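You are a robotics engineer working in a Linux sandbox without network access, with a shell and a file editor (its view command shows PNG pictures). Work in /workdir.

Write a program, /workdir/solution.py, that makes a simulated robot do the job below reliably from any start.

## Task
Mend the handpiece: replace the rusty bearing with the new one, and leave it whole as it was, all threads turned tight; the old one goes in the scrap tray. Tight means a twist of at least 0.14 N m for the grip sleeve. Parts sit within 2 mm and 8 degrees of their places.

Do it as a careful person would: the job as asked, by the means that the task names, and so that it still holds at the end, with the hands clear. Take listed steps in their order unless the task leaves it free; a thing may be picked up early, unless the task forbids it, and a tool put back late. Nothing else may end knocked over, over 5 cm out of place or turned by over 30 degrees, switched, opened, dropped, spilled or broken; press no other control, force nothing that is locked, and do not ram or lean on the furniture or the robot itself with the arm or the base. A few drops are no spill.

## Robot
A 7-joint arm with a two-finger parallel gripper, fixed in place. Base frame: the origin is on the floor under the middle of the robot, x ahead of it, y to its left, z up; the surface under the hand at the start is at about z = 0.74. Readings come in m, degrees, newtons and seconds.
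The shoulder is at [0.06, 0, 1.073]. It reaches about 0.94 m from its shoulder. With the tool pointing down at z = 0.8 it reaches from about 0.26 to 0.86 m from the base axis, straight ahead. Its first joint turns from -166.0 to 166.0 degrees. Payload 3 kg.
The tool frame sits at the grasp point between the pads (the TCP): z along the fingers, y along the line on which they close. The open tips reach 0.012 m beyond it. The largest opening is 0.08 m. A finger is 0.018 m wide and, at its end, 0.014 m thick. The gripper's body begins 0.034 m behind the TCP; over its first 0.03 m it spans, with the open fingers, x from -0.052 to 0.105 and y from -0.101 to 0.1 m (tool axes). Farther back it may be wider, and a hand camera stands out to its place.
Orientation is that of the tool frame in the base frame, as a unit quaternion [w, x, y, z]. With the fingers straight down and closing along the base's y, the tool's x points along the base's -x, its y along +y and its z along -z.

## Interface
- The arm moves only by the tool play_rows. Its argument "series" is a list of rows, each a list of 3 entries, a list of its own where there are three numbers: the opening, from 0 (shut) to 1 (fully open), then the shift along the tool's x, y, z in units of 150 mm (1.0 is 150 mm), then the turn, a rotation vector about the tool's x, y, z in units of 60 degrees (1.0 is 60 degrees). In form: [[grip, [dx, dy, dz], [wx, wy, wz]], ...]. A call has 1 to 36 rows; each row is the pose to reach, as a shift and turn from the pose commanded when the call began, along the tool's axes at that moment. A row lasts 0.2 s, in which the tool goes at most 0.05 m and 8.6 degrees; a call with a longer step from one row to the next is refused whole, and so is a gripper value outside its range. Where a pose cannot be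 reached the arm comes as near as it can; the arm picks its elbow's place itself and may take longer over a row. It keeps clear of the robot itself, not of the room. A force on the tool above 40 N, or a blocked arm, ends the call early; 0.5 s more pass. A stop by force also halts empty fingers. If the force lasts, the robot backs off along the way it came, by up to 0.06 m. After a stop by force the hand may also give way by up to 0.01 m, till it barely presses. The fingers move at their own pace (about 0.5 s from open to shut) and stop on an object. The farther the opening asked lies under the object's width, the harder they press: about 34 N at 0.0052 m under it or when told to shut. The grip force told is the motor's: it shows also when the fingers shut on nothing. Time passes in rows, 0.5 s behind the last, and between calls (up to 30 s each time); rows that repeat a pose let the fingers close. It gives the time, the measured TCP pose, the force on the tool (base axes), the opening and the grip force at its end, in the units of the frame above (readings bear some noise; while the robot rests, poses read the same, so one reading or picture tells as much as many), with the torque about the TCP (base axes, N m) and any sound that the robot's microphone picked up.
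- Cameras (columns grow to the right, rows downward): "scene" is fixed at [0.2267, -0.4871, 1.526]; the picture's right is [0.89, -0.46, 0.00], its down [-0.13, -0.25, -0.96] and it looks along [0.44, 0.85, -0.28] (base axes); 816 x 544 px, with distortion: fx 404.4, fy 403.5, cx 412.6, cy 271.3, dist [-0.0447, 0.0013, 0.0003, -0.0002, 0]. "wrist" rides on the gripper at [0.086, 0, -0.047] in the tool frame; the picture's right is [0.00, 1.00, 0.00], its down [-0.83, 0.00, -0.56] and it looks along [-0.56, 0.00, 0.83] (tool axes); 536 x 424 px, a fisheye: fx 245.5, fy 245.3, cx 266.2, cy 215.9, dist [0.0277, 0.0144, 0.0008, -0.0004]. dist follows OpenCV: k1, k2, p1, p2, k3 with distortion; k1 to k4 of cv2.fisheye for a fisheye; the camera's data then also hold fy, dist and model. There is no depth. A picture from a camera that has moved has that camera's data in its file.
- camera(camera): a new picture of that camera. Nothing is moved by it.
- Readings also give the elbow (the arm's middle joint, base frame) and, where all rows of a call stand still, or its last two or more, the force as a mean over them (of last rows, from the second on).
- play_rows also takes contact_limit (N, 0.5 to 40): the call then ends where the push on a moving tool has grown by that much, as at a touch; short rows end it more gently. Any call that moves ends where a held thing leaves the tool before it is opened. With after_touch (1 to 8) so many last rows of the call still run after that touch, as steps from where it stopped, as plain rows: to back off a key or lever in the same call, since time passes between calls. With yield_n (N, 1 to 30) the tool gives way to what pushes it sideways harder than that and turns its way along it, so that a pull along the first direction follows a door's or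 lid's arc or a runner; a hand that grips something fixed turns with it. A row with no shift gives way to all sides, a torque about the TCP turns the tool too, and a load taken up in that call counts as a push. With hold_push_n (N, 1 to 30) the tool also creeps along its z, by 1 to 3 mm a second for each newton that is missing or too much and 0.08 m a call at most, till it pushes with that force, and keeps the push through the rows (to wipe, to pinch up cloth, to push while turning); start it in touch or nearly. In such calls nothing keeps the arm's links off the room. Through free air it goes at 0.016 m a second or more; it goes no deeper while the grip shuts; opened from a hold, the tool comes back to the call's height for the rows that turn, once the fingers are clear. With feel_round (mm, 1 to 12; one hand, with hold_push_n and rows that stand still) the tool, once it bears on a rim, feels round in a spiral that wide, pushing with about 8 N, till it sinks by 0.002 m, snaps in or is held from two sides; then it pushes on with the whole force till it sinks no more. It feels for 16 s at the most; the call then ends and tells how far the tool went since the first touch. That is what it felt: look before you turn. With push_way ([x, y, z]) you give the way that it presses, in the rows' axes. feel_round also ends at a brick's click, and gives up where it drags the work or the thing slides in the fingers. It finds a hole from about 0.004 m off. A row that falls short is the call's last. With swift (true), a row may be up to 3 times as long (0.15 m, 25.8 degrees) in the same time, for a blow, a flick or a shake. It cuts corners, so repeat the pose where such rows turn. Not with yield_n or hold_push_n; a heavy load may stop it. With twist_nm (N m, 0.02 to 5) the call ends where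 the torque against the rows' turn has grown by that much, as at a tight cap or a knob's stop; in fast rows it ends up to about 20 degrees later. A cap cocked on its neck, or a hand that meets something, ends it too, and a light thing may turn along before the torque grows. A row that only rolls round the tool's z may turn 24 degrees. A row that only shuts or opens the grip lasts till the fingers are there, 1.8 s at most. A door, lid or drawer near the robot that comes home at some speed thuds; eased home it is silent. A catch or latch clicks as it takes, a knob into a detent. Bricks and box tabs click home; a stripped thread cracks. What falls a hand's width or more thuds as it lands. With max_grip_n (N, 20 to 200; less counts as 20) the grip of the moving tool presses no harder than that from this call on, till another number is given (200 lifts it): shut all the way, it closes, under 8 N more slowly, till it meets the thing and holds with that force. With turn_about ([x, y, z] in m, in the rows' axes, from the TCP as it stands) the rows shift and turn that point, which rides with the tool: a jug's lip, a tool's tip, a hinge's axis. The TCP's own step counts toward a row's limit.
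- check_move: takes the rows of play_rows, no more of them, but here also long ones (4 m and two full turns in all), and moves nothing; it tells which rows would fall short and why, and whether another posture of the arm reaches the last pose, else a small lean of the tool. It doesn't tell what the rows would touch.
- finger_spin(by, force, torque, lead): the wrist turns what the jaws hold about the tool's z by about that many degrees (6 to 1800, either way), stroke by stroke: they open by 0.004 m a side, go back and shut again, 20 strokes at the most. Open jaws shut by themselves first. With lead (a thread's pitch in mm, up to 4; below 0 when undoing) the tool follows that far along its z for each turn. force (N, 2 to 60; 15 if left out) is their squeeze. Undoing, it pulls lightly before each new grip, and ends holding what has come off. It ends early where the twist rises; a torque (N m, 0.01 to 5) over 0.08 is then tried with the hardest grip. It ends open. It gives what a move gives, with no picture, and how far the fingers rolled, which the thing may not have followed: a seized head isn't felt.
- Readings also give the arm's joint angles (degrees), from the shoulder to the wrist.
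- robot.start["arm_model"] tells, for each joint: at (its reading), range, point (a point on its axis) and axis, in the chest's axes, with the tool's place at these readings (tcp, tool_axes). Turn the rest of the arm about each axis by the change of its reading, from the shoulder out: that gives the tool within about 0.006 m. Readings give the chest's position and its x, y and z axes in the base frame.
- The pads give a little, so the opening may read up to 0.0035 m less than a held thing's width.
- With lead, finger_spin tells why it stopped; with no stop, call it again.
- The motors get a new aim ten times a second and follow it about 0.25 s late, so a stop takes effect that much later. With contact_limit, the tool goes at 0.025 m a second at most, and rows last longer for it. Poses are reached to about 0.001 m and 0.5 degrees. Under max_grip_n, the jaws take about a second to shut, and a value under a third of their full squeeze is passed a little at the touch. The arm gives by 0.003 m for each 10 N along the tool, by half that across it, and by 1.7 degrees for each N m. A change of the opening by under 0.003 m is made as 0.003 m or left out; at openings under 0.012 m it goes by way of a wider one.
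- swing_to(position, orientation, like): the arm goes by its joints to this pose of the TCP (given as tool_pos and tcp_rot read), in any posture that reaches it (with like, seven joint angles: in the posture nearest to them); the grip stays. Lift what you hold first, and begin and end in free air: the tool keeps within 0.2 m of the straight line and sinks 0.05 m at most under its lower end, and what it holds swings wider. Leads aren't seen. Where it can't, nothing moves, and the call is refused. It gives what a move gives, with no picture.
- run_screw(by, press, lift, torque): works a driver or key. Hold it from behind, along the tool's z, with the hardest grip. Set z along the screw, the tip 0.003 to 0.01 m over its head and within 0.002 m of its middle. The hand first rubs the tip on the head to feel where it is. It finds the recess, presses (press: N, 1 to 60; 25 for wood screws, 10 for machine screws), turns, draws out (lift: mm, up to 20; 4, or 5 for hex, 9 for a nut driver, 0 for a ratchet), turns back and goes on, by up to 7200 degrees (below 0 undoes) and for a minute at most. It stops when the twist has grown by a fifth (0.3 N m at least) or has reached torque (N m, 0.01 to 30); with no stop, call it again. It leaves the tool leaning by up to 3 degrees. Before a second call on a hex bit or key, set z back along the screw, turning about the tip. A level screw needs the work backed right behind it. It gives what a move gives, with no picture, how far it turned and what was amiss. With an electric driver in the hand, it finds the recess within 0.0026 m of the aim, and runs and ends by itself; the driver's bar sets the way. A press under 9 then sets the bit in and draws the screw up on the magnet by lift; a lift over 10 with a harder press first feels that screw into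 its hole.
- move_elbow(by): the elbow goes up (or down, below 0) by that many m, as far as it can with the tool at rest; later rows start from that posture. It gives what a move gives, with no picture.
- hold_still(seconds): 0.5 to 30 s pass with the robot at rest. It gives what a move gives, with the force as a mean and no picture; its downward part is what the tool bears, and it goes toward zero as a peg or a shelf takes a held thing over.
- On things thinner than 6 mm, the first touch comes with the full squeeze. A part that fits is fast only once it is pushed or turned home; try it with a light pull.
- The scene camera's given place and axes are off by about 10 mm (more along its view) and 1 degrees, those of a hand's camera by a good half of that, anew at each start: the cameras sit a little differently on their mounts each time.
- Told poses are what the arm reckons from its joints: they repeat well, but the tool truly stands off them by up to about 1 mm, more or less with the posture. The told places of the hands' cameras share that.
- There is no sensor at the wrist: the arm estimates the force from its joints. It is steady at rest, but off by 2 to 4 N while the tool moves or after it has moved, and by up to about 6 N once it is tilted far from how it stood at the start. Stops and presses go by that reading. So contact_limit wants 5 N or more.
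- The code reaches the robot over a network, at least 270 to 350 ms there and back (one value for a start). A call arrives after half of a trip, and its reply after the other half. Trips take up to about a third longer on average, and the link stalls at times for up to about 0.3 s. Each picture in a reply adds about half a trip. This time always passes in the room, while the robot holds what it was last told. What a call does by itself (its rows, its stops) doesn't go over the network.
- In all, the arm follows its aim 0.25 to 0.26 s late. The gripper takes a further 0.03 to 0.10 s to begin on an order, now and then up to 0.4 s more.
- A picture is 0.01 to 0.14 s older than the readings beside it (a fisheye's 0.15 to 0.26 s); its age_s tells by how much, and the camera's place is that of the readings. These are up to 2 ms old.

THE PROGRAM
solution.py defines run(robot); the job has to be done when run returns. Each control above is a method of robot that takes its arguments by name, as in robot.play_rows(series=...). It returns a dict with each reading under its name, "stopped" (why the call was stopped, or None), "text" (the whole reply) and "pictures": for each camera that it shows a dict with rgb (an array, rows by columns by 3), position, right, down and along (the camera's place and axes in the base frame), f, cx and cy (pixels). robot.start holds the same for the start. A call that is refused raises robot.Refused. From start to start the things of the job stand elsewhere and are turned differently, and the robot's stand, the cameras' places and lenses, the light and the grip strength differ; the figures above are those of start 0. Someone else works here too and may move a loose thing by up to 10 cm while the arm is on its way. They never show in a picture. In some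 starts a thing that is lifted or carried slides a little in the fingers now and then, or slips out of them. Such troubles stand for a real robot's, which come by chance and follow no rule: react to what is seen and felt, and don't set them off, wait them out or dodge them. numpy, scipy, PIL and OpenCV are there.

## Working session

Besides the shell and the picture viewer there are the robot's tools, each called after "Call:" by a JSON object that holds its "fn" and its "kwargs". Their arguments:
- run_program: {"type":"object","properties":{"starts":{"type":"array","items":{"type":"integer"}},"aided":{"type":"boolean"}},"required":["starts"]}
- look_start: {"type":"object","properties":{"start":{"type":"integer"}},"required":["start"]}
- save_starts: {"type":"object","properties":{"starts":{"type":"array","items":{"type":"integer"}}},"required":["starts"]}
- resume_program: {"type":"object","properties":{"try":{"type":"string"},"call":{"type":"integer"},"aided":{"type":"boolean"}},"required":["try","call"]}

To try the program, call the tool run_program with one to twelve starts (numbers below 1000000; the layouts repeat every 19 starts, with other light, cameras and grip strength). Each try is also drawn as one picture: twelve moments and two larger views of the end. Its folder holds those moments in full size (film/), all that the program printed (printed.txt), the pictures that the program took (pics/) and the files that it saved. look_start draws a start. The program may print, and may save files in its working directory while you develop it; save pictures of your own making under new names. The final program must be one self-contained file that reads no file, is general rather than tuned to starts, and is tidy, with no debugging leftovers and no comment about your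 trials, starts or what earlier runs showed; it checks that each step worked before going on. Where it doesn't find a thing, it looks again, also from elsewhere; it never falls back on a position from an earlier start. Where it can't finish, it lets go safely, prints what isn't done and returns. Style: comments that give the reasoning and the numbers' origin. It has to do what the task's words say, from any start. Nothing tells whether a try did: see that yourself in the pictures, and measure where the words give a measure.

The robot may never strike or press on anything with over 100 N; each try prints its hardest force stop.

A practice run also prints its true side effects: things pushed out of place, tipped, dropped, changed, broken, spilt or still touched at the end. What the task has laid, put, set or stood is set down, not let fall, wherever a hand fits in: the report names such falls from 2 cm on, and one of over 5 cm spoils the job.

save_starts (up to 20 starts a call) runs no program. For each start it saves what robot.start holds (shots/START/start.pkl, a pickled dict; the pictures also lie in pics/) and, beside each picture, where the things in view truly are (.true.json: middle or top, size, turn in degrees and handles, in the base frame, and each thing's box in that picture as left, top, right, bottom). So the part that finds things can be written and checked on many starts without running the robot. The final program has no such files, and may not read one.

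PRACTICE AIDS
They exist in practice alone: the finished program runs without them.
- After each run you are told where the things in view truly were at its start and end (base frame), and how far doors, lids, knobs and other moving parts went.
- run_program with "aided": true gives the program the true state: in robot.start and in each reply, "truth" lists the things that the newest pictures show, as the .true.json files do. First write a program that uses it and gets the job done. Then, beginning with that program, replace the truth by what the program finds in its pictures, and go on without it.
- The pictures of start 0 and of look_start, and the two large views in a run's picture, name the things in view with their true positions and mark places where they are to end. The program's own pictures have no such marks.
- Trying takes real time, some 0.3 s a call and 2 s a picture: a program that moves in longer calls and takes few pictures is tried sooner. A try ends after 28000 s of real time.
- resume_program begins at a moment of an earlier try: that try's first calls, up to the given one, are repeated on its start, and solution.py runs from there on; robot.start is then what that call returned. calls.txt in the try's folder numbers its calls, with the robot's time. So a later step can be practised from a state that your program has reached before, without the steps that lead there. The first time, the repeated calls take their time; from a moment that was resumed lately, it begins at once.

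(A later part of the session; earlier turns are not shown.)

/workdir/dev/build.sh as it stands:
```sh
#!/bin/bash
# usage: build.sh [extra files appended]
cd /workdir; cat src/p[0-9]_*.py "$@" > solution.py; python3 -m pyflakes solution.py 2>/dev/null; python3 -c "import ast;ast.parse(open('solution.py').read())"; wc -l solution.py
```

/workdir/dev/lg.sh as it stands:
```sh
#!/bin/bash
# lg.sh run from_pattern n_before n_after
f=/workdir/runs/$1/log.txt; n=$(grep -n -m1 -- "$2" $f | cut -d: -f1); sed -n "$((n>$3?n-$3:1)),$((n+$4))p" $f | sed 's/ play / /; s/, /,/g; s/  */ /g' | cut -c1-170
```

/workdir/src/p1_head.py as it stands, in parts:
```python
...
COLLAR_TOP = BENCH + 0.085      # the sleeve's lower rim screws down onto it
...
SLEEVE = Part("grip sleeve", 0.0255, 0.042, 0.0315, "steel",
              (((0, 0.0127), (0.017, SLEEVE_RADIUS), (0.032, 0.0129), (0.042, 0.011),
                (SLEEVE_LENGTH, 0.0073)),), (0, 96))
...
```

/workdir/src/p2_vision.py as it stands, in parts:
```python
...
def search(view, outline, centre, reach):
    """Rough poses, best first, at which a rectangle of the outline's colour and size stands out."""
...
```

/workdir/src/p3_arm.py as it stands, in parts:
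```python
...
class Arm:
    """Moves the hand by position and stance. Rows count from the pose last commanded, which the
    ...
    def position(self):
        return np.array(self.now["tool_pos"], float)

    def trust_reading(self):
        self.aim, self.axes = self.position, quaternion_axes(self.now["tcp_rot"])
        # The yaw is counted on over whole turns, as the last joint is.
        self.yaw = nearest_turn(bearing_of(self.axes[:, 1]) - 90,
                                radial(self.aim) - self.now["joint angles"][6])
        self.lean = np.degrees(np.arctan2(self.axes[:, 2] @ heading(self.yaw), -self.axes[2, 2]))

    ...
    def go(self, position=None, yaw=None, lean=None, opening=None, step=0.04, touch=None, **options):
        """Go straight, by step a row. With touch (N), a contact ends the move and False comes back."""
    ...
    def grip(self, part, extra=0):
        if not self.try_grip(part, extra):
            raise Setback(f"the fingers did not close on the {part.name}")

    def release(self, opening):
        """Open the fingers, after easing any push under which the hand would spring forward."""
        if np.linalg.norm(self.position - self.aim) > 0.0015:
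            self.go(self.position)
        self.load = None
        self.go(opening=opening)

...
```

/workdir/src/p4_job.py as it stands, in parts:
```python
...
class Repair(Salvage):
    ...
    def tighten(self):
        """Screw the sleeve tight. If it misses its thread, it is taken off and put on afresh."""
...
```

Call:
{"fn": "run_program", "kwargs": {"starts": [312,313,314,315,316,317,318,264,272,246,225,328]}}

```text
start 312: the program ran to its end; ended at 415 s after 154 calls; force stops 0; side effects: none; picture: runs/036_start312/film.png
truly, at the start (base frame, m): new bearing middle [0.537, 0.455, 0.765], turned -53.0 degrees; grip sleeve middle [0.43, 0.571, 0.853], turned -45.0 degrees; rubber polisher middle [0.43, 0.571, 0.892], turned -45.0 degrees; scrap tray top [0.597, 0.523, 0.744], turned -45.0 degrees; parts board middle [0.317, 0.684, 0.754], turned -45.0 degrees
truly, at the end (base frame, m): grip sleeve middle [0.43, 0.571, 0.853], turned 135.0 degrees; rubber polisher middle [0.43, 0.572, 0.892], turned -45.0 degrees; rusty bearing middle [0.596, 0.524, 0.747], turned -45.0 degrees; scrap tray top [0.597, 0.523, 0.744], turned -45.0 degrees; parts board middle [0.317, 0.685, 0.754], turned -45.0 degrees; scrap tray middle [0.597, 0.523, 0.751], turned -45.0 degrees; bearing holder middle [0.551, 0.435, 0.753], turned -53.0 degrees; leaflet middle [0.626, 0.804, 0.873], turned -59.0 degrees
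The handpiece is mended.

start 313: the program ran to its end; ended at 437 s after 158 calls; force stops 0; side effects: none; picture: runs/036_start313/film.png
truly, at the start (base frame, m): new bearing middle [0.559, 0.43, 0.765], turned -68.0 degrees; grip sleeve middle [0.465, 0.536, 0.853], turned -45.0 degrees; rubber polisher middle [0.465, 0.536, 0.892], turned -45.0 degrees; scrap tray top [0.66, 0.462, 0.744], turned -45.0 degrees
truly, at the end (base frame, m): grip sleeve middle [0.465, 0.536, 0.853], turned -146.0 degrees; rubber polisher middle [0.466, 0.536, 0.892], turned -127.0 degrees; rusty bearing middle [0.66, 0.464, 0.747], turned -45.0 degrees; scrap tray top [0.66, 0.462, 0.744], turned -45.0 degrees; parts board middle [0.352, 0.649, 0.754], turned -45.0 degrees; bearing holder middle [0.568, 0.408, 0.753], turned -68.0 degrees; scrap tray middle [0.66, 0.462, 0.751], turned -45.0 degrees; leaflet middle [0.647, 0.777, 0.873], turned -60.0 degrees
The handpiece is mended.

start 314: the program ran to its end; ended at 419 s after 154 calls; force stops 0; side effects: none; picture: runs/036_start314/film.png
truly, at the start (base frame, m): new bearing middle [0.534, 0.521, 0.765], turned -39.0 degrees; grip sleeve middle [0.465, 0.607, 0.853], turned -45.0 degrees; rubber polisher middle [0.465, 0.607, 0.892], turned -45.0 degrees; scrap tray top [0.642, 0.556, 0.744], turned -40.0 degrees
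truly, at the end (base frame, m): grip sleeve middle [0.465, 0.607, 0.853], turned -149.0 degrees; rubber polisher middle [0.465, 0.607, 0.892], turned -45.0 degrees; rusty bearing middle [0.639, 0.555, 0.747], turned -25.0 degrees; scrap tray top [0.642, 0.556, 0.744], turned -40.0 degrees; bearing holder middle [0.552, 0.506, 0.753], turned -39.0 degrees; parts board middle [0.352, 0.72, 0.754], turned -45.0 degrees; scrap tray middle [0.642, 0.556, 0.751], turned -40.0 degrees; leaflet middle [0.69, 0.793, 0.873], turned -33.0 degrees
The handpiece is mended.

start 315: the program ran to its end; ended at 422 s after 151 calls; force stops 0; side effects: none; picture: runs/036_start315/film.png
truly, at the start (base frame, m): new bearing middle [0.633, 0.531, 0.765], turned -8.0 degrees; grip sleeve middle [0.465, 0.607, 0.853], turned -45.0 degrees; rubber polisher middle [0.465, 0.607, 0.892], turned -45.0 degrees; scrap tray top [0.38, 0.452, 0.744], turned -48.0 degrees
truly, at the end (base frame, m): grip sleeve middle [0.465, 0.607, 0.853], turned 138.0 degrees; rubber polisher middle [0.465, 0.607, 0.892], turned -125.0 degrees; rusty bearing middle [0.378, 0.454, 0.747], turned -45.0 degrees; scrap tray top [0.38, 0.452, 0.744], turned -48.0 degrees; parts board middle [0.352, 0.72, 0.754], turned -45.0 degrees; scrap tray middle [0.38, 0.452, 0.751], turned -48.0 degrees; bearing holder middle [0.656, 0.528, 0.753], turned -9.0 degrees; leaflet middle [0.711, 0.767, 0.873], turned -40.0 degrees
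The handpiece is mended.

start 316: the program ran to its end; ended at 415 s after 151 calls; force stops 0; side effects: none; picture: runs/036_start316/film.png
truly, at the start (base frame, m): new bearing middle [0.499, 0.486, 0.765], turned -67.0 degrees; grip sleeve middle [0.43, 0.571, 0.853], turned -45.0 degrees; rubber polisher middle [0.43, 0.571, 0.892], turned -45.0 degrees; scrap tray top [0.65, 0.488, 0.744], turned -53.0 degrees
truly, at the end (base frame, m): grip sleeve middle [0.43, 0.571, 0.853], turned 136.0 degrees; rubber polisher middle [0.431, 0.571, 0.892], turned -125.0 degrees; rusty bearing middle [0.65, 0.489, 0.747], turned -55.0 degrees; scrap tray top [0.65, 0.488, 0.744], turned -53.0 degrees; bearing holder middle [0.509, 0.464, 0.753], turned -67.0 degrees; parts board middle [0.317, 0.684, 0.754], turned -45.0 degrees; leaflet middle [0.612, 0.788, 0.873], turned -43.0 degrees; scrap tray middle [0.65, 0.488, 0.751], turned -53.0 degrees
The handpiece is mended.

start 317: the program ran to its end; ended at 412 s after 152 calls; force stops 0; side effects: none; picture: runs/036_start317/film.png
truly, at the start (base frame, m): new bearing middle [0.562, -0.079, 0.765], turned -74.0 degrees; grip sleeve middle [0.608, 0.0, 0.853], turned -90.0 degrees; rubber polisher middle [0.608, 0.0, 0.892], turned -90.0 degrees; scrap tray top [0.705, -0.029, 0.744], turned -105.0 degrees
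truly, at the end (base frame, m): grip sleeve middle [0.608, 0.0, 0.853], turned 87.0 degrees; rubber polisher middle [0.608, 0.0, 0.892], turned -90.0 degrees; rusty bearing middle [0.705, -0.029, 0.747], turned 70.0 degrees; scrap tray top [0.705, -0.029, 0.744], turned -105.0 degrees; scrap tray middle [0.705, -0.029, 0.751], turned -105.0 degrees; bearing holder middle [0.569, -0.102, 0.753], turned -74.0 degrees; parts board middle [0.608, 0.16, 0.754], turned -90.0 degrees; leaflet middle [0.926, -0.051, 0.873], turned -94.0 degrees
The handpiece is mended.

start 318: the program ran to its end; ended at 418 s after 153 calls; force stops 0; side effects: none; picture: runs/036_start318/film.png
truly, at the start (base frame, m): new bearing middle [0.569, 0.406, 0.765], turned -68.0 degrees; grip sleeve middle [0.501, 0.501, 0.853], turned -45.0 degrees; rubber polisher middle [0.501, 0.501, 0.892], turned -45.0 degrees; scrap tray top [0.695, 0.426, 0.744], turned -45.0 degrees; parts board middle [0.387, 0.614, 0.754], turned -45.0 degrees; bearing holder middle [0.578, 0.384, 0.753], turned -68.0 degrees
truly, at the end (base frame, m): grip sleeve middle [0.501, 0.501, 0.853], turned 136.0 degrees; rubber polisher middle [0.501, 0.5, 0.892], turned -45.0 degrees; rusty bearing middle [0.694, 0.426, 0.747], turned -45.0 degrees; scrap tray top [0.695, 0.427, 0.744], turned -45.0 degrees; bearing holder middle [0.578, 0.384, 0.753], turned -68.0 degrees; parts board middle [0.388, 0.614, 0.754], turned -44.0 degrees; leaflet middle [0.717, 0.633, 0.873], turned -44.0 degrees; scrap tray middle [0.695, 0.427, 0.751], turned -45.0 degrees
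The handpiece is mended.

start 264: the program ran to its end; ended at 424 s after 152 calls; force stops 0; side effects: none; picture: runs/036_start264/film.png
truly, at the start (base frame, m): new bearing middle [0.457, 0.591, 0.765], turned -40.0 degrees; grip sleeve middle [0.395, 0.536, 0.853], turned -45.0 degrees; rubber polisher middle [0.395, 0.536, 0.892], turned -45.0 degrees; scrap tray top [0.602, 0.443, 0.744], turned -63.0 degrees
truly, at the end (base frame, m): grip sleeve middle [0.395, 0.536, 0.853], turned -146.0 degrees; rubber polisher middle [0.395, 0.536, 0.892], turned -45.0 degrees; rusty bearing middle [0.602, 0.445, 0.747], turned -65.0 degrees; scrap tray top [0.603, 0.444, 0.744], turned -63.0 degrees; bearing holder middle [0.476, 0.576, 0.753], turned -40.0 degrees; parts board middle [0.281, 0.649, 0.754], turned -45.0 degrees; scrap tray middle [0.603, 0.444, 0.751], turned -63.0 degrees; leaflet middle [0.645, 0.747, 0.873], turned -37.0 degrees
The handpiece is mended.

start 272: the program ran to its end; ended at 419 s after 151 calls; force stops 0; side effects: none; picture: runs/036_start272/film.png
truly, at the start (base frame, m): new bearing middle [0.648, 0.501, 0.765], turned -44.0 degrees; grip sleeve middle [0.501, 0.571, 0.853], turned -45.0 degrees; rubber polisher middle [0.501, 0.571, 0.892], turned -45.0 degrees; scrap tray top [0.406, 0.474, 0.744], turned -129.0 degrees
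truly, at the end (base frame, m): grip sleeve middle [0.501, 0.571, 0.853], turned 140.0 degrees; rubber polisher middle [0.501, 0.572, 0.892], turned -45.0 degrees; rusty bearing middle [0.409, 0.472, 0.747], turned 35.0 degrees; scrap tray top [0.407, 0.474, 0.744], turned -129.0 degrees; scrap tray middle [0.407, 0.474, 0.751], turned -129.0 degrees; parts board middle [0.387, 0.684, 0.754], turned -45.0 degrees; bearing holder middle [0.666, 0.484, 0.753], turned -44.0 degrees; leaflet middle [0.767, 0.755, 0.873], turned -57.0 degrees
The handpiece is mended.

start 246: the program ran to its end; ended at 433 s after 162 calls; force stops 0; side effects: none; picture: runs/036_start246/film.png
truly, at the start (base frame, m): new bearing middle [0.464, 0.506, 0.765], turned -17.0 degrees; grip sleeve middle [0.43, 0.642, 0.853], turned -45.0 degrees; rubber polisher middle [0.43, 0.642, 0.892], turned -45.0 degrees; scrap tray top [0.542, 0.63, 0.744], turned -81.0 degrees
truly, at the end (base frame, m): grip sleeve middle [0.43, 0.642, 0.853], turned -3.0 degrees; rubber polisher middle [0.43, 0.642, 0.892], turned -125.0 degrees; rusty bearing middle [0.545, 0.631, 0.747], turned 68.0 degrees; scrap tray top [0.542, 0.631, 0.744], turned -81.0 degrees; scrap tray middle [0.542, 0.631, 0.751], turned -81.0 degrees; bearing holder middle [0.487, 0.499, 0.753], turned -17.0 degrees; parts board middle [0.317, 0.755, 0.754], turned -45.0 degrees; leaflet middle [0.686, 0.813, 0.873], turned -34.0 degrees
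The handpiece is mended.

start 225: the program ran to its end; ended at 411 s after 151 calls; force stops 0; side effects: none; picture: runs/036_start225/film.png
truly, at the start (base frame, m): new bearing middle [0.53, 0.475, 0.765], turned -38.0 degrees; grip sleeve middle [0.501, 0.571, 0.853], turned -45.0 degrees; rubber polisher middle [0.501, 0.571, 0.892], turned -45.0 degrees; scrap tray top [0.631, 0.532, 0.744], turned -55.0 degrees
truly, at the end (base frame, m): grip sleeve middle [0.501, 0.571, 0.853], turned 135.0 degrees; rubber polisher middle [0.501, 0.572, 0.892], turned -125.0 degrees; rusty bearing middle [0.631, 0.532, 0.747], turned -64.0 degrees; scrap tray top [0.631, 0.532, 0.744], turned -55.0 degrees; bearing holder middle [0.549, 0.46, 0.753], turned -38.0 degrees; scrap tray middle [0.631, 0.532, 0.751], turned -55.0 degrees; parts board middle [0.387, 0.685, 0.754], turned -45.0 degrees; leaflet middle [0.663, 0.802, 0.873], turned -42.0 degrees
The handpiece is mended.

start 328: the program ran to its end; ended at 422 s after 151 calls; force stops 0; side effects: none; picture: runs/036_start328/film.png
truly, at the start (base frame, m): new bearing middle [0.513, 0.483, 0.765], turned -31.0 degrees; grip sleeve middle [0.359, 0.571, 0.853], turned -45.0 degrees; rubber polisher middle [0.359, 0.571, 0.892], turned -45.0 degrees; scrap tray top [0.381, 0.4, 0.744], turned -146.0 degrees
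truly, at the end (base frame, m): grip sleeve middle [0.359, 0.571, 0.853], turned 136.0 degrees; rubber polisher middle [0.359, 0.571, 0.892], turned -45.0 degrees; rusty bearing middle [0.382, 0.401, 0.747], turned 35.0 degrees; scrap tray top [0.381, 0.4, 0.744], turned -146.0 degrees; leaflet middle [0.409, 0.786, 0.873], turned -48.0 degrees; parts board middle [0.246, 0.685, 0.754], turned -45.0 degrees; scrap tray middle [0.381, 0.4, 0.751], turned -146.0 degrees; bearing holder middle [0.534, 0.471, 0.753], turned -31.0 degrees
The handpiece is mended.
```

View /workdir/runs/036_start246/film.png

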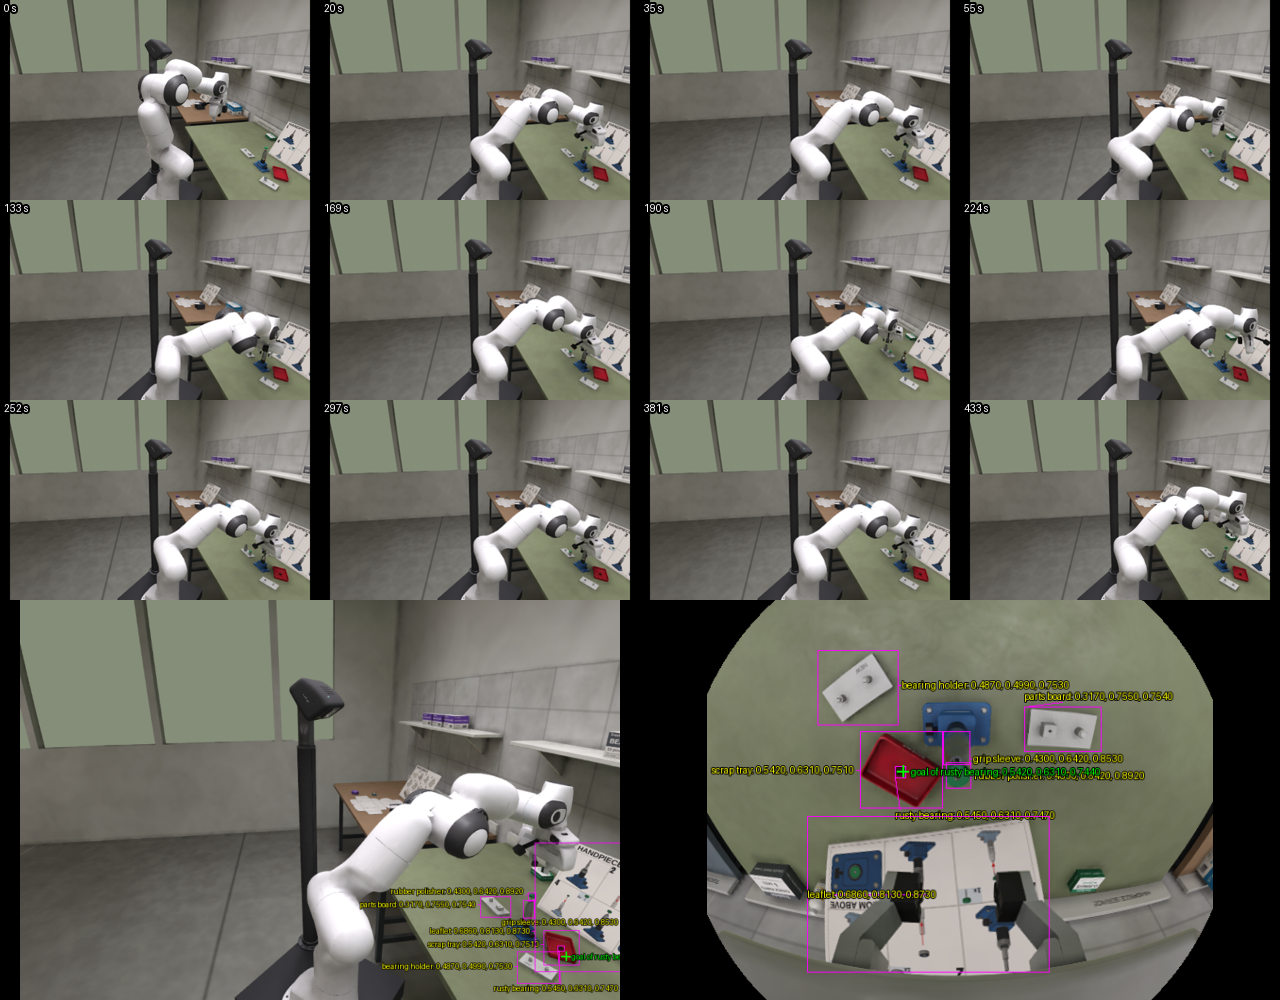

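```bash
cd /workdir; ls runs/036_start246 runs/036_start246/film; for d in runs/036*; do echo "== $d $(grep -c 'insert.*touch' $d/log.txt) $(grep -E 'collar_gap' $d/log.txt | tr '\n' ' ')"; cat $d/printed.txt; done; dev/lg.sh 036_start246 "run_down" 12 40
```

```text
runs/036_start246:
000_survey-calibrate.pkl
001_survey-calibrate.pkl
002_survey-calibrate.pkl
003_survey-calibrate.pkl
004_survey-calibrate.pkl
005_survey-calibrate.pkl
006_bring-take-take_off.pkl
007_bring-park-look_from_above.pkl
008_bring-park-approach.pkl
009_bring-park-approach.pkl
010_bring-park.pkl
011_bring-take-take_off.pkl
012_bring-park-look_from_above.pkl
013_bring-park-approach.pkl
014_bring-park-approach.pkl
015_bring-park.pkl
016_bring-take-take_off.pkl
017_bring-scrap-approach.pkl
018_bring-scrap-approach.pkl
019_bring-scrap-look_from_above.pkl
020_take-pick_up-approach.pkl
021_take-pick_up-approach.pkl
022_bring-take-pick_up.pkl
023_bring-fit.pkl
024_bring-fit.pkl
025_take-pick_up-approach.pkl
026_take-pick_up-approach.pkl
027_bring-take-pick_up.pkl
028_bring-fit.pkl
029_bring-fit.pkl
030_tighten-run_down.pkl
031_take-pick_up-approach.pkl
032_take-pick_up-approach.pkl
033_bring-take-pick_up.pkl
034_bring-fit-look_from_above.pkl
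035_bring-fit.pkl
036_bring-fit.pkl
037_press_polisher.pkl
calls.txt
film
film.png
log.txt
pics
printed.txt
solution.py

runs/036_start246/film:
00_0s.png
01_20s.png
02_35s.png
03_55s.png
04_133s.png
05_169s.png
06_190s.png
07_224s.png
08_252s.png
09_297s.png
10_381s.png
11_433s.png
== runs/036_start225 4      > collar_gap [] 0.0 
The handpiece is mended.
== runs/036_start246 6      > collar_gap [] 0.0 
The handpiece is mended.
== runs/036_start264 4      > collar_gap [] 0.0 
The handpiece is mended.
== runs/036_start272 4      > collar_gap [] 0.0 
The handpiece is mended.
== runs/036_start312 5      > collar_gap [] 0.0 
The handpiece is mended.
== runs/036_start313 5      > collar_gap [] 0.0 
The handpiece is mended.
== runs/036_start314 5      > collar_gap [] 0.0 
The handpiece is mended.
== runs/036_start315 4      > collar_gap [] 0.0 
The handpiece is mended.
== runs/036_start316 4      > collar_gap [] 0.0 
The handpiece is mended.
== runs/036_start317 4      > collar_gap [] 0.0 
The handpiece is mended.
== runs/036_start318 4      > collar_gap [] 0.0 
The handpiece is mended.
== runs/036_start328 4      > collar_gap [] 0.0 
The handpiece is mended.
 280.6 bring/fit/insert [0.4297,0.6422,0.8722] y45 l8 F [-2.5,-0.9,0.4] T 0.14 w 0.0252 39.8 J3 9 6 row 14: touch; the commanded pose now lies on the row's line 
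 281.9 bring/fit/insert [0.4298,0.6423,0.872] y45 l8 F [-2.0,-0.9,0.4] T 0.09 w 0.0252 39.5 J3 9 6 row 2: touch; the commanded pose now lies on the row's line,
 283.1 bring/fit/insert [0.4301,0.6423,0.876] y45 l8 F [-3.5,-3.1,-1.0] T -0.03 w 0.0252 40.2 J3 9 
 284.2 bring/fit/insert [0.4294,0.6421,0.8757] y45 l8 F [-1.9,-0.5,-0.5] T 0.0 w 0.0252 39.9 J3 9 
 286.4 bring/fit/insert [0.4293,0.6415,0.8601] y45 l8 F [-1.8,0.3,0.5] T 0.18 w 0.0252 40.0 J3 9 6 row 7: touch; the commanded pose now lies on the row's line,
 287.8 bring/fit/release [0.4286,0.6422,0.8599] y45 l8 F [-1.8,0.5,0.3] T 0.14 w 0.0421 0.1 J3 9 
 > stance grip sleeve [0.4299 0.6428 0.8595] [ 0. 44.87 0. ]
 289.7 fit/over_home/travel [0.4286,0.642,0.9401] y45 l8 F [-1.7,0.2,-0.6] T 0.03 w 0.0421 0.0 J3 10 
 291.1 fit/over_home/travel [0.4299,0.6433,0.9396] y45 l0 F [-1.2,0.0,-0.5] T 0.13 w 0.0421 0.1 J3 11 
 pic 029_bring-fit 
 > is_home ['grip sleeve'] True
 > stance grip sleeve [0.4299 0.6428 0.8595] [ 0. 44.87 0. ]
 292.8 run_down/over_home/travel [0.4299,0.6434,0.9399] y45 l0 F [-1.1,0.0,-0.5] T 0.13 w 0.0421 0.1 J3 11 
 294.4 tighten/run_down [0.4302,0.6431,0.8863] y45 l0 F [-1.0,0.1,-0.1] T 0.14 w 0.0421 0.0 J3 11 
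 296.6 tighten/run_down [0.4301,0.6431,0.8597] y45 l0 F [-2.5,-1.9,2.1] T 0.21 w 0.0421 0.0 J3 10 8 
 358.2 tighten/run_down/spin fing [0.4296,0.642,0.8567] y-46 l1 F [-1.5,0.4,-1.6] T 0.18 w 0.0395 0.1 J3 -4 ['fingers rolled: 990.0']
 359.4 tighten/run_down [0.4304,0.6428,0.8582] y-46 l0 F [-1.5,-0.2,-0.4] T 0.13 w 0.0424 0.2 J3 -4 8 
 381.5 tighten/run_down/spin fing [0.4296,0.6418,0.8582] y46 l0 F [-1.8,-0.7,-0.6] T 0.01 w 0.0393 0.1 J3 12 the twist at the wrist rose to the torque asked for ['fingers
 pic 030_tighten-run_down 
 > collar_gap [] 0.0
 383.5 tighten [0.4301,0.6426,0.8574] y65 l0 F [-1.2,-0.4,0.0] T -0.04 w 0.0424 0.1 J3 15 
 384.9 tighten/grip/try_grip [0.4301,0.6427,0.8575] y65 l0 F [-1.0,-0.4,0.2] T -0.05 w 0.0255 40.3 J3 15 
 387.1 tighten [0.4304,0.6425,0.8577] y25 l0 F [0.8,-1.8,3.2] T 0.29 w 0.0255 40.2 J3 8 
 388.5 tighten/release [0.4296,0.6426,0.8573] y25 l0 F [-1.0,-0.5,-0.8] T 0.04 w 0.0416 0.0 J3 8 
 390.6 tighten [0.4299,0.6429,0.8574] y65 l0 F [-0.8,0.0,0.4] T 0.06 w 0.0416 0.0 J3 15 
 392.0 tighten/grip/try_grip [0.4303,0.6425,0.8572] y65 l0 F [0.3,0.0,0.5] T 0.1 w 0.0255 39.9 J3 15 
 394.2 tighten [0.4307,0.6424,0.8577] y25 l0 F [0.6,-1.8,-0.9] T 0.28 w 0.0255 40.1 J3 8 
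 395.6 tighten/release [0.4299,0.6427,0.8571] y25 l0 F [-1.0,0.8,-0.8] T 0.13 w 0.0416 0.1 J3 8 
 > shared_lean ['polisher'] 0
 > stance polisher [0.3364 0.7365 0.7812] [ 0.4 84.87 0. ]
 398.2 pick_up/approach/travel [0.4298,0.6429,0.9402] y25 l0 F [-1.0,0.0,-0.3] T 0.02 w 0.0416 0.1 J3 9 
 400.8 pick_up/approach/travel [0.3356,0.736,0.9399] y85 l0 F [-0.3,-0.7,0.7] T 0.14 w 0.0335 0.1 J3 19 
 pic 031_take-pick_up-approach 
 403.0 take/pick_up/approach [0.3367,0.7362,0.826] y85 l0 F [-2.3,1.1,-0.9] T 0.08 w 0.0335 0.0 J3 17 
 pic 032_take-pick_up-approach 
 > is_seated ['polisher'] True
 406.3 take/pick_up/close_on [0.3367,0.7362,0.7808] y85 l0 F [-0.5,-0.2,1.2] T 0.2 w 0.0335 0.0 J3 16 8 
 407.6 close_on/grip/try_grip [0.3367,0.7362,0.7808] y85 l0 F [-0.4,-0.2,1.3] T 0.2 w 0.0187 40.3 J3 16 
 409.6 bring/take/pick_up [0.3367,0.7363,0.7928] y85 l0 F [-0.3,0.1,-0.9] T -0.05 w 0.0187 39.9 J3 17 
 pic 033_bring-take-pick_up 
 412.1 bring/take/pick_up [0.3366,0.7363,0.8264] y85 l0 F [-0.9,1.4,-0.9] T -0.06 w 0.0187 40.2 J3 17 
 414.1 bring/fit/look_from_above [0.3369,0.7358,0.9399] y85 l0 F [-1.7,0.2,-1.1] T 0.07 w 0.0187 40.4 J3 18 
 pic 034_bring-fit-look_from_above 
 > stance polisher [0.4299 0.6428 0.9052] [ 0. 44.87 0. ]
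 416.8 fit/over_home/travel [0.4306,0.6433,0.9406] y45 l0 F [-2.4,0.2,0.3] T 0.07 w 0.0187 39.5 J3 12 
 pic 035_bring-fit 
 > head_sag [] -9.71445146547012e-17
 > shank_tip [] [0.0001 0.0009 0. ]
 > head_sag [] 0.000799999999999898
 > shank_tip [] [-0.0005 0.0006 -0. ]
 > head_sag [] 0.000799999999999898
 418.6 bring/fit/insert [0.4294,0.6428,0.9218] y45 l0 F [-0.8,2.0,0.8] T 0.18 w 0.0187 40.0 J3 12 
 420.6 bring/fit/insert [0.4303,0.6433,0.9138] y45 l0 F [-0.4,0.6,2.6] T 0.2 w 0.0187 39.8 J3 12 8 
```

```bash
cd /workdir; cat > /tmp/t.py <<'EOF'
import glob,re,numpy as np
rows=[]
for d in sorted(glob.glob('runs/03[56]_*')):
    L=[l for l in open(d+'/log.txt') if re.match(r'\s*[\d.]+ tighten( |/grip|/release)',l)]
    T=[float(re.search(r' T (\S+)',l).group(1)) for l in L]
    g=[float(re.search(r' w \S+ (\S+)',l).group(1)) for l in L]
    print(d,T,max(g))
    if len(T)==8: rows.append(T)
print(np.mean(rows,0).round(3),np.std(rows,0).round(3))
# free turns in the same direction (yaw falling) for comparison
fall=[];rise=[]
for d in sorted(glob.glob('runs/03[56]_*')):
    prev=None
    for l in open(d+'/log.txt'):
        m=re.match(r'\s*[\d.]+ (\S+) play .* y(-?\d+) l.* T (\S+)',l)
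        if not m: continue
        y=int(m.group(2))
        if prev is not None and m.group(1).endswith(('travel','calibrate')):
            dy=(y-prev+180)%360-180
            if dy<-25: fall.append(float(m.group(3)))
            if dy>25: rise.append(float(m.group(3)))
        prev=y
print('free falling',len(fall),np.mean(fall),np.std(fall),'rising',len(rise),np.mean(rise),np.std(rise))
EOF
python3 /tmp/t.py
```

```text
runs/035_start300 [-0.24, -0.31, -0.12, -0.17, -0.14, -0.12, 0.02, -0.07] 36.0
runs/035_start301 [-0.03, -0.05, 0.44, -0.04, 0.03, 0.01, 0.41, 0.05] 40.8
runs/035_start302 [-0.01, 0.07, 0.09, -0.1, 0.1, 0.01, 0.21, 0.12] 39.3
runs/035_start303 [0.14, 0.05, 0.19, 0.09, 0.07, 0.04, 0.02, -0.02] 44.2
runs/035_start304 [0.01, 0.02, 0.39, 0.06, 0.14, 0.14, 0.28, -0.03] 31.2
runs/035_start305 [0.0, -0.05, 0.19, -0.15, 0.05, 0.11, 0.19, -0.05] 37.2
runs/035_start306 [-0.07, -0.13, 0.41, -0.05, -0.09, -0.09, 0.54, -0.01] 44.2
runs/035_start307 [-0.1, -0.12, 0.22, -0.18, -0.11, -0.15, 0.3, -0.12] 36.2
runs/035_start308 [0.05, 0.02, 0.2, 0.11, -0.05, -0.02, 0.12, 0.03] 41.1
runs/035_start309 [0.13, 0.07, 0.55, 0.18, -0.04, -0.04, 0.56, 0.06] 35.0
runs/035_start310 [0.1, 0.08, 0.26, 0.02, 0.03, 0.01, 0.37, 0.02] 37.2
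runs/035_start311 [0.0, -0.02, 0.4, -0.08, -0.03, -0.02, 0.55, 0.09] 42.5
runs/036_start225 [0.14, 0.13, 0.61, 0.18, 0.13, 0.12, 0.61, 0.18] 42.6
runs/036_start246 [-0.04, -0.05, 0.29, 0.04, 0.06, 0.1, 0.28, 0.13] 40.3
runs/036_start264 [-0.1, 0.12, 0.22, -0.05, -0.04, 0.1, 0.16, 0.1] 31.0
runs/036_start272 [0.01, 0.01, 0.29, -0.01, 0.03, 0.06, 0.2, -0.09] 31.4
runs/036_start312 [0.03, 0.04, 0.51, -0.02, -0.04, -0.14, 0.33, -0.02] 33.1
runs/036_start313 [0.03, -0.1, 0.25, 0.06, 0.09, 0.09, 0.24, 0.32] 36.5
runs/036_start314 [0.05, 0.04, 0.16, -0.01, 0.08, 0.14, 0.16, 0.05] 30.2
runs/036_start315 [0.03, 0.07, 0.36, 0.05, 0.06, 0.03, 0.29, 0.02] 40.4
runs/036_start316 [0.0, 0.05, 0.33, -0.03, -0.12, -0.25, 0.51, -0.01] 39.7
runs/036_start317 [0.05, 0.04, 0.31, -0.1, 0.26, 0.17, 0.35, 0.24] 34.3
runs/036_start318 [-0.14, -0.19, 0.54, 0.01, -0.02, -0.01, 0.41, 0.01] 42.3
runs/036_start328 [-0.09, -0.11, 0.38, 0.02, 0.13, 0.03, 0.45, -0.05] 35.3
[-0.002 -0.013  0.311 -0.007  0.024  0.013  0.315  0.04 ] [0.089 0.103 0.159 0.094 0.094 0.103 0.163 0.102]
free falling 176 0.020625000000000004 0.08809315994755469 rising 157 0.019299363057324843 0.0939786847338676
```

```bash
cd /workdir; for r in 035_start303 036_start314 036_start264; do echo $r; grep -n -A6 finger_spin runs/$r/calls.txt | tail -14 | cut -c1-150; grep -E "run_down/spin|tighten" runs/$r/log.txt | cut -c1-230; done; ls dev
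```

```text
035_start303
41-41 161.7 s play_rows
42-42 163.1 s play_rows
43-43 165.0 s play_rows
44-44 169.5 s play_rows
--
122:122 364.1 s finger_spin
123-123 365.3 s play_rows
124:124 388.1 s finger_spin
125-125 388.4 s camera
126-126 390.2 s play_rows
127-127 392.1 s play_rows
128-128 394.4 s play_rows
129-129 395.8 s play_rows
130-130 398.0 s play_rows
 299.9 tighten/run_down play [0.4296, 0.642, 0.8853] y45 l0 F [0.8, 0.2, 0.4] T 0.09 w 0.0417 0.0 J3 11   
 302.1 tighten/run_down play [0.4307, 0.642, 0.8599] y45 l0 F [-1.0, 1.5, 2.8] T -0.02 w 0.0417 0.1 J3 11 8  
 364.1 tighten/run_down/spin fing [0.4294, 0.6425, 0.8578] y-46 l1 F [1.4, 0.2, 0.0] T 0.02 w 0.0394 0.0 J3 -4   ['fingers rolled: 990.0']
 365.3 tighten/run_down play [0.4293, 0.6423, 0.8586] y-46 l0 F [0.7, 0.0, -0.7] T 0.1 w 0.0421 0.1 J3 -4 8  
 388.1 tighten/run_down/spin fing [0.4298, 0.6423, 0.8587] y48 l0 F [0.4, -1.0, -1.6] T 0.07 w 0.0394 0.0 J3 12  the twist at the wrist rose to the torque asked for ['fingers rolled: 64.0']
   pic 030_tighten-run_down 
 390.2 tighten play [0.43, 0.6425, 0.8577] y65 l0 F [0.2, 0.0, 0.5] T 0.14 w 0.0421 0.1 J3 15   
 392.1 tighten/grip/try_grip play [0.4298, 0.6426, 0.8579] y65 l0 F [0.3, 0.1, 0.0] T 0.05 w 0.0257 44.0 J3 15   
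 394.4 tighten play [0.4298, 0.6424, 0.8582] y25 l0 F [0.2, -0.3, 3.0] T 0.19 w 0.0254 43.3 J3 8   
 395.8 tighten/release play [0.4296, 0.6421, 0.8576] y25 l0 F [0.3, 0.1, 0.5] T 0.09 w 0.0425 0.0 J3 8   
 398.0 tighten play [0.4302, 0.6424, 0.8577] y65 l0 F [1.0, 2.1, 0.6] T 0.07 w 0.0425 0.1 J3 15   
 399.5 tighten/grip/try_grip play [0.4298, 0.6427, 0.8578] y65 l0 F [0.1, 2.2, 0.7] T 0.04 w 0.0254 44.2 J3 15   
 401.7 tighten play [0.4301, 0.6424, 0.858] y25 l0 F [1.9, -0.4, 1.7] T 0.02 w 0.0254 44.0 J3 9   
 403.1 tighten/release play [0.4301, 0.6421, 0.8574] y25 l0 F [1.9, -1.3, 0.4] T -0.02 w 0.0413 0.1 J3 8   
036_start314
44-44 162.3 s play_rows
45-45 163.6 s play_rows
46-46 164.0 s camera
47-47 168.6 s play_rows
--
117:117 342.1 s finger_spin
118-118 343.4 s play_rows
119:119 365.3 s finger_spin
120-120 365.6 s camera
121-121 367.5 s play_rows
122-122 368.9 s play_rows
123-123 371.2 s play_rows
124-124 372.6 s play_rows
125-125 374.9 s play_rows
 279.9 tighten/run_down play [0.4642, 0.6065, 0.8865] y45 l0 F [-0.9, 0.1, 0.3] T 0.09 w 0.0424 0.2 J3 12   
 282.2 tighten/run_down play [0.4648, 0.6063, 0.8598] y45 l0 F [0.3, -0.5, -0.4] T -0.01 w 0.0424 0.0 J3 12 8  
 342.1 tighten/run_down/spin fing [0.4655, 0.6069, 0.8565] y-56 l1 F [-0.7, 0.0, -0.2] T 0.09 w 0.0394 0.1 J3 -5   ['fingers rolled: 1000.0']
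 343.4 tighten/run_down play [0.4642, 0.6064, 0.8586] y-56 l0 F [-0.5, -0.7, -0.2] T 0.07 w 0.0424 0.0 J3 -6 8  
 365.3 tighten/run_down/spin fing [0.4652, 0.6072, 0.8586] y42 l1 F [1.0, 0.0, -1.2] T 0.07 w 0.0394 0.1 J3 12  the twist at the wrist rose to the torque asked for ['fingers rolled: 64.0']
   pic 030_tighten-run_down 
 367.5 tighten play [0.4649, 0.6064, 0.8578] y65 l0 F [-0.3, -0.2, -0.3] T 0.05 w 0.0424 0.1 J3 16   
 368.9 tighten/grip/try_grip play [0.4648, 0.6064, 0.8578] y65 l0 F [-0.6, -0.2, -0.4] T 0.04 w 0.0256 30.2 J3 16   
 371.2 tighten play [0.4644, 0.6066, 0.8579] y25 l0 F [-0.5, -0.4, 2.1] T 0.16 w 0.0256 29.8 J3 9   
 372.6 tighten/release play [0.4644, 0.6061, 0.8578] y25 l0 F [-0.2, 0.3, 0.0] T -0.01 w 0.0416 0.0 J3 9   
 374.9 tighten play [0.464, 0.6058, 0.8574] y65 l0 F [-0.6, 0.6, 0.1] T 0.08 w 0.0416 0.0 J3 16   
 376.8 tighten/grip/try_grip play [0.4646, 0.6056, 0.8574] y65 l0 F [-1.1, -2.6, 0.8] T 0.14 w 0.0258 30.1 J3 16   
 379.1 tighten play [0.4644, 0.6064, 0.8578] y25 l0 F [-0.5, -0.6, -0.2] T 0.16 w 0.0256 29.7 J3 9   
 380.5 tighten/release play [0.4644, 0.6064, 0.8577] y25 l0 F [0.0, -0.7, -0.5] T 0.05 w 0.0416 0.0 J3 9   
036_start264
41-41 158.5 s play_rows
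42-42 159.7 s play_rows
43-43 160.1 s camera
44-44 164.8 s play_rows
--
115:115 347.1 s finger_spin
116-116 348.4 s play_rows
117:117 369.8 s finger_spin
118-118 370.2 s camera
119-119 372.6 s play_rows
120-120 374.5 s play_rows
121-121 376.8 s play_rows
122-122 378.2 s play_rows
123-123 380.6 s play_rows
 283.3 tighten/run_down play [0.3946, 0.5366, 0.8856] y45 l0 F [-0.8, -1.0, 0.1] T 0.22 w 0.0425 0.0 J3 16   
 285.6 tighten/run_down play [0.3942, 0.5368, 0.8597] y45 l0 F [-1.5, -0.3, -1.0] T 0.14 w 0.0425 0.1 J3 16 8  
 347.1 tighten/run_down/spin fing [0.3949, 0.5359, 0.8566] y-75 l1 F [-0.7, 0.2, 0.9] T 0.12 w 0.0403 0.1 J3 -26   ['fingers rolled: 1020.0']
 348.4 tighten/run_down play [0.394, 0.5366, 0.8584] y-75 l1 F [-0.1, -1.4, 0.3] T 0.16 w 0.0403 0.1 J3 -26 8  
 369.8 tighten/run_down/spin fing [0.3949, 0.5355, 0.8583] y-248 l0 F [1.0, 0.0, -0.9] T 0.14 w 0.0392 0.0 J3 12  the twist at the wrist rose to the torque asked for ['fingers rolled: 42.0']
   pic 030_tighten-run_down 
 372.6 tighten play [0.394, 0.5365, 0.8571] y65 l0 F [2.7, -1.9, -1.1] T -0.1 w 0.0421 0.0 J3 4   
 374.5 tighten/grip/try_grip play [0.3947, 0.5362, 0.8574] y65 l0 F [5.2, -3.3, -0.8] T 0.12 w 0.0259 31.0 J3 4   
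 376.8 tighten play [0.3947, 0.5359, 0.8577] y25 l0 F [1.8, -2.8, 1.2] T 0.22 w 0.0256 30.3 J3 -3   
 378.2 tighten/release play [0.3946, 0.5366, 0.8575] y25 l0 F [0.3, -0.3, 0.3] T -0.05 w 0.0425 0.0 J3 -3   
 380.6 tighten play [0.3939, 0.5368, 0.8579] y65 l0 F [1.2, -0.4, -1.2] T -0.04 w 0.0425 0.0 J3 4   
 382.6 tighten/grip/try_grip play [0.3948, 0.5363, 0.8578] y65 l0 F [4.3, -1.1, -1.9] T 0.1 w 0.0259 30.9 J3 3   
 384.9 tighten play [0.3948, 0.536, 0.8582] y25 l0 F [4.3, -3.6, 0.1] T 0.16 w 0.0256 30.0 J3 -3   
 386.4 tighten/release play [0.3936, 0.5367, 0.8569] y25 l0 F [2.2, -2.3, -0.4] T 0.1 w 0.0425 0.1 J3 -3   
base.py
build.sh
cal1.py
cam0.py
core1.py
crop.py
debug.py
e1.py
e2.py
e3.py
e4.py
e5.py
e6.py
e7.py
e8.py
e9.py
ed.py
homes.pkl
lg.sh
lib0.py
mont.py
rs.sh
stray.py
stray_b.py
t.py
v.py
vis1.py
x1.py
x3.py
x4.py
x5.py
x6.py
zoom.py
```

```bash
cd /workdir; cat > dev/x7.py <<'EOF'


def run(robot):
    arm=Arm(robot); home=arm.position.copy(); home[2]=COLLAR_TOP+SLEEVE.hang+0.001
    y0=65
    def T(): return arm.now['ft_torque'][2]
    for mode in ('open','shut','shut','open'):
        arm.go(home,y0,0,SLEEVE.opening)
        if mode=='shut': arm.grip(SLEEVE)
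        ts=[]
        for k in range(16):
            arm.go(yaw=arm.yaw-4); ts.append(T())
        print(mode,arm.now['gripper_force'],ts,round(np.mean(ts),3))
        if mode=='shut':
            print(' hold',[ (robot.hold_still(seconds=1)['ft_torque'][2]) for _ in range(3)])
            arm.release(SLEEVE.opening)
    for mode in ('open','shut'):
      for lim in (0.1,0.15,0.2,0.3,0.4,0.6):
        arm.go(home,y0,0,SLEEVE.opening)
        if mode=='shut': arm.grip(SLEEVE)
        t0=T()
        r=robot.play_rows(series=[[arm.opening/0.08,[0,0,0],[0,0,2*(k+1)/60]] for k in range(15)],twist_nm=lim)
        arm.now=r; arm.trust_reading()
        print(mode,lim,t0,T(),round(arm.yaw,1),r['stopped'])
        arm.release(SLEEVE.opening)
EOF
dev/build.sh dev/x7.py
```

```text
1508 solution.py
```

Call:
{"fn": "resume_program", "kwargs": {"try": "035_start303", "call": 125}}

```text
start 303: the program ran to its end; ended at 577 s after 120 calls; force stops 0; side effects: none; picture: runs/037_start303/film.png
truly, at the start (base frame, m): new bearing middle [0.464, 0.506, 0.765], turned -17.0 degrees; grip sleeve middle [0.43, 0.642, 0.853], turned -45.0 degrees; rubber polisher middle [0.43, 0.642, 0.892], turned -45.0 degrees; scrap tray top [0.542, 0.63, 0.744], turned -81.0 degrees
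truly, at the end (base frame, m): grip sleeve middle [0.43, 0.642, 0.853], turned 0.0 degrees; rubber polisher middle [0.337, 0.736, 0.767], turned -85.0 degrees; rusty bearing middle [0.546, 0.631, 0.747], turned 95.0 degrees; scrap tray top [0.542, 0.63, 0.744], turned -81.0 degrees; scrap tray middle [0.542, 0.63, 0.751], turned -81.0 degrees; bearing holder middle [0.487, 0.499, 0.753], turned -17.0 degrees; parts board middle [0.317, 0.755, 0.754], turned -45.0 degrees; leaflet middle [0.686, 0.813, 0.873], turned -34.0 degrees
open 0.1 [-0.02, 0.12, 0.01, 0.06, -0.03, -0.02, 0.1, 0.03, 0.17, 0.06, -0.08, 0.21, 0.01, 0.08, 0.14, 0.06] 0.056
shut 43.6 [0.42, 0.33, 0.36, 0.16, 0.22, 0.46, 0.38, 0.35, 0.3, 0.15, 0.04, 0.05, 0.35, 0.56, 0.46, 0.29] 0.305
 hold [0.33, 0.32, 0.3]
shut 43.9 [0.41, 0.3, 0.27, 0.0, 0.31, 0.6, 0.38, 0.27, 0.21, 0.13, 0.15, 0.04, 0.38, 0.54, 0.38, 0.34] 0.294
 hold [0.33, 0.3, 0.35]
open 0.0 [-0.07, 0.0, 0.05, 0.01, -0.04, 0.08, 0.07, 0.25, 0.07, -0.07, -0.06, 0.0, 0.1, 0.06, 0.02, 0.02] 0.031
open 0.1 0.03 0.05 35.3 None
open 0.15 0.13 0.04 34.9 None
open 0.2 0.13 0.01 35.2 None
open 0.3 0.13 0.06 34.9 None
open 0.4 0.19 0.16 35.2 None
open 0.6 -0.04 0.03 34.7 None
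shut 0.1 0.09 -0.13 64.7 stopped in row 2: the torque grew by the amount asked; the commanded pose is now the measured one
shut 0.15 -0.08 -0.14 64.8 stopped in row 2: the torque grew by the amount asked; the commanded pose is now the measured one
shut 0.2 0.01 -0.07 65.0 stopped in row 2: the torque grew by the amount asked; the commanded pose is now the measured one
shut 0.3 0.05 -0.08 64.3 stopped in row 2: the torque grew by the amount asked; the commanded pose is now the measured one
shut 0.4 0.04 -0.11 43.6 stopped in row 12: the torque grew by the amount asked; the commanded pose is now the measured one
shut 0.6 0.01 0.03 39.8 stopped in row 14: the torque grew by the amount asked; the commanded pose is now the measured one
```

Call:
{"fn": "resume_program", "kwargs": {"try": "036_start314", "call": 120}}

```text
start 314: the program ran to its end; ended at 566 s after 120 calls; force stops 0; side effects: none; picture: runs/038_start314/film.png
truly, at the start (base frame, m): new bearing middle [0.534, 0.521, 0.765], turned -39.0 degrees; grip sleeve middle [0.465, 0.607, 0.853], turned -45.0 degrees; rubber polisher middle [0.465, 0.607, 0.892], turned -45.0 degrees; scrap tray top [0.642, 0.556, 0.744], turned -40.0 degrees
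truly, at the end (base frame, m): grip sleeve middle [0.465, 0.607, 0.853], turned -149.0 degrees; rubber polisher middle [0.372, 0.7, 0.767], turned -5.0 degrees; rusty bearing middle [0.639, 0.555, 0.747], turned -25.0 degrees; scrap tray top [0.642, 0.556, 0.744], turned -40.0 degrees; bearing holder middle [0.552, 0.506, 0.753], turned -39.0 degrees; parts board middle [0.352, 0.72, 0.754], turned -45.0 degrees; scrap tray middle [0.642, 0.556, 0.751], turned -40.0 degrees; leaflet middle [0.69, 0.793, 0.873], turned -33.0 degrees
open 0.1 [0.03, 0.01, 0.02, 0.01, 0.1, 0.11, 0.13, 0.1, 0.06, -0.04, 0.03, 0.04, 0.04, 0.0, 0.18, 0.15] 0.061
shut 30.2 [0.33, 0.34, 0.25, 0.15, 0.35, 0.49, 0.48, 0.36, 0.34, 0.22, 0.17, 0.2, 0.39, 0.37, 0.28, 0.27] 0.312
 hold [0.21, 0.2, 0.16]
shut 29.5 [0.18, 0.11, 0.1, 0.04, 0.19, 0.39, 0.36, 0.35, 0.37, 0.23, 0.1, 0.07, 0.32, 0.42, 0.4, 0.3] 0.246
 hold [0.26, 0.26, 0.3]
open 0.0 [-0.02, 0.03, 0.08, 0.0, 0.04, 0.05, 0.01, 0.1, 0.16, 0.16, 0.09, 0.06, 0.07, -0.03, -0.01, -0.02] 0.048
open 0.1 0.07 0.06 35.2 None
open 0.15 -0.06 -0.02 35.0 None
open 0.2 -0.02 0.09 35.0 None
open 0.3 0.13 0.02 34.9 None
open 0.4 -0.11 0.02 34.9 None
open 0.6 0.08 0.09 35.3 None
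shut 0.1 0.09 -0.07 64.5 stopped in row 2: the torque grew by the amount asked; the commanded pose is now the measured one
shut 0.15 0.09 -0.07 64.5 stopped in row 2: the torque grew by the amount asked; the commanded pose is now the measured one
shut 0.2 0.09 -0.12 64.9 stopped in row 2: the torque grew by the amount asked; the commanded pose is now the measured one
shut 0.3 0.08 -0.06 42.3 stopped in row 13: the torque grew by the amount asked; the commanded pose is now the measured one
shut 0.4 0.04 0.04 42.1 stopped in row 13: the torque grew by the amount asked; the commanded pose is now the measured one
shut 0.6 0.01 0.42 35.5 None
```

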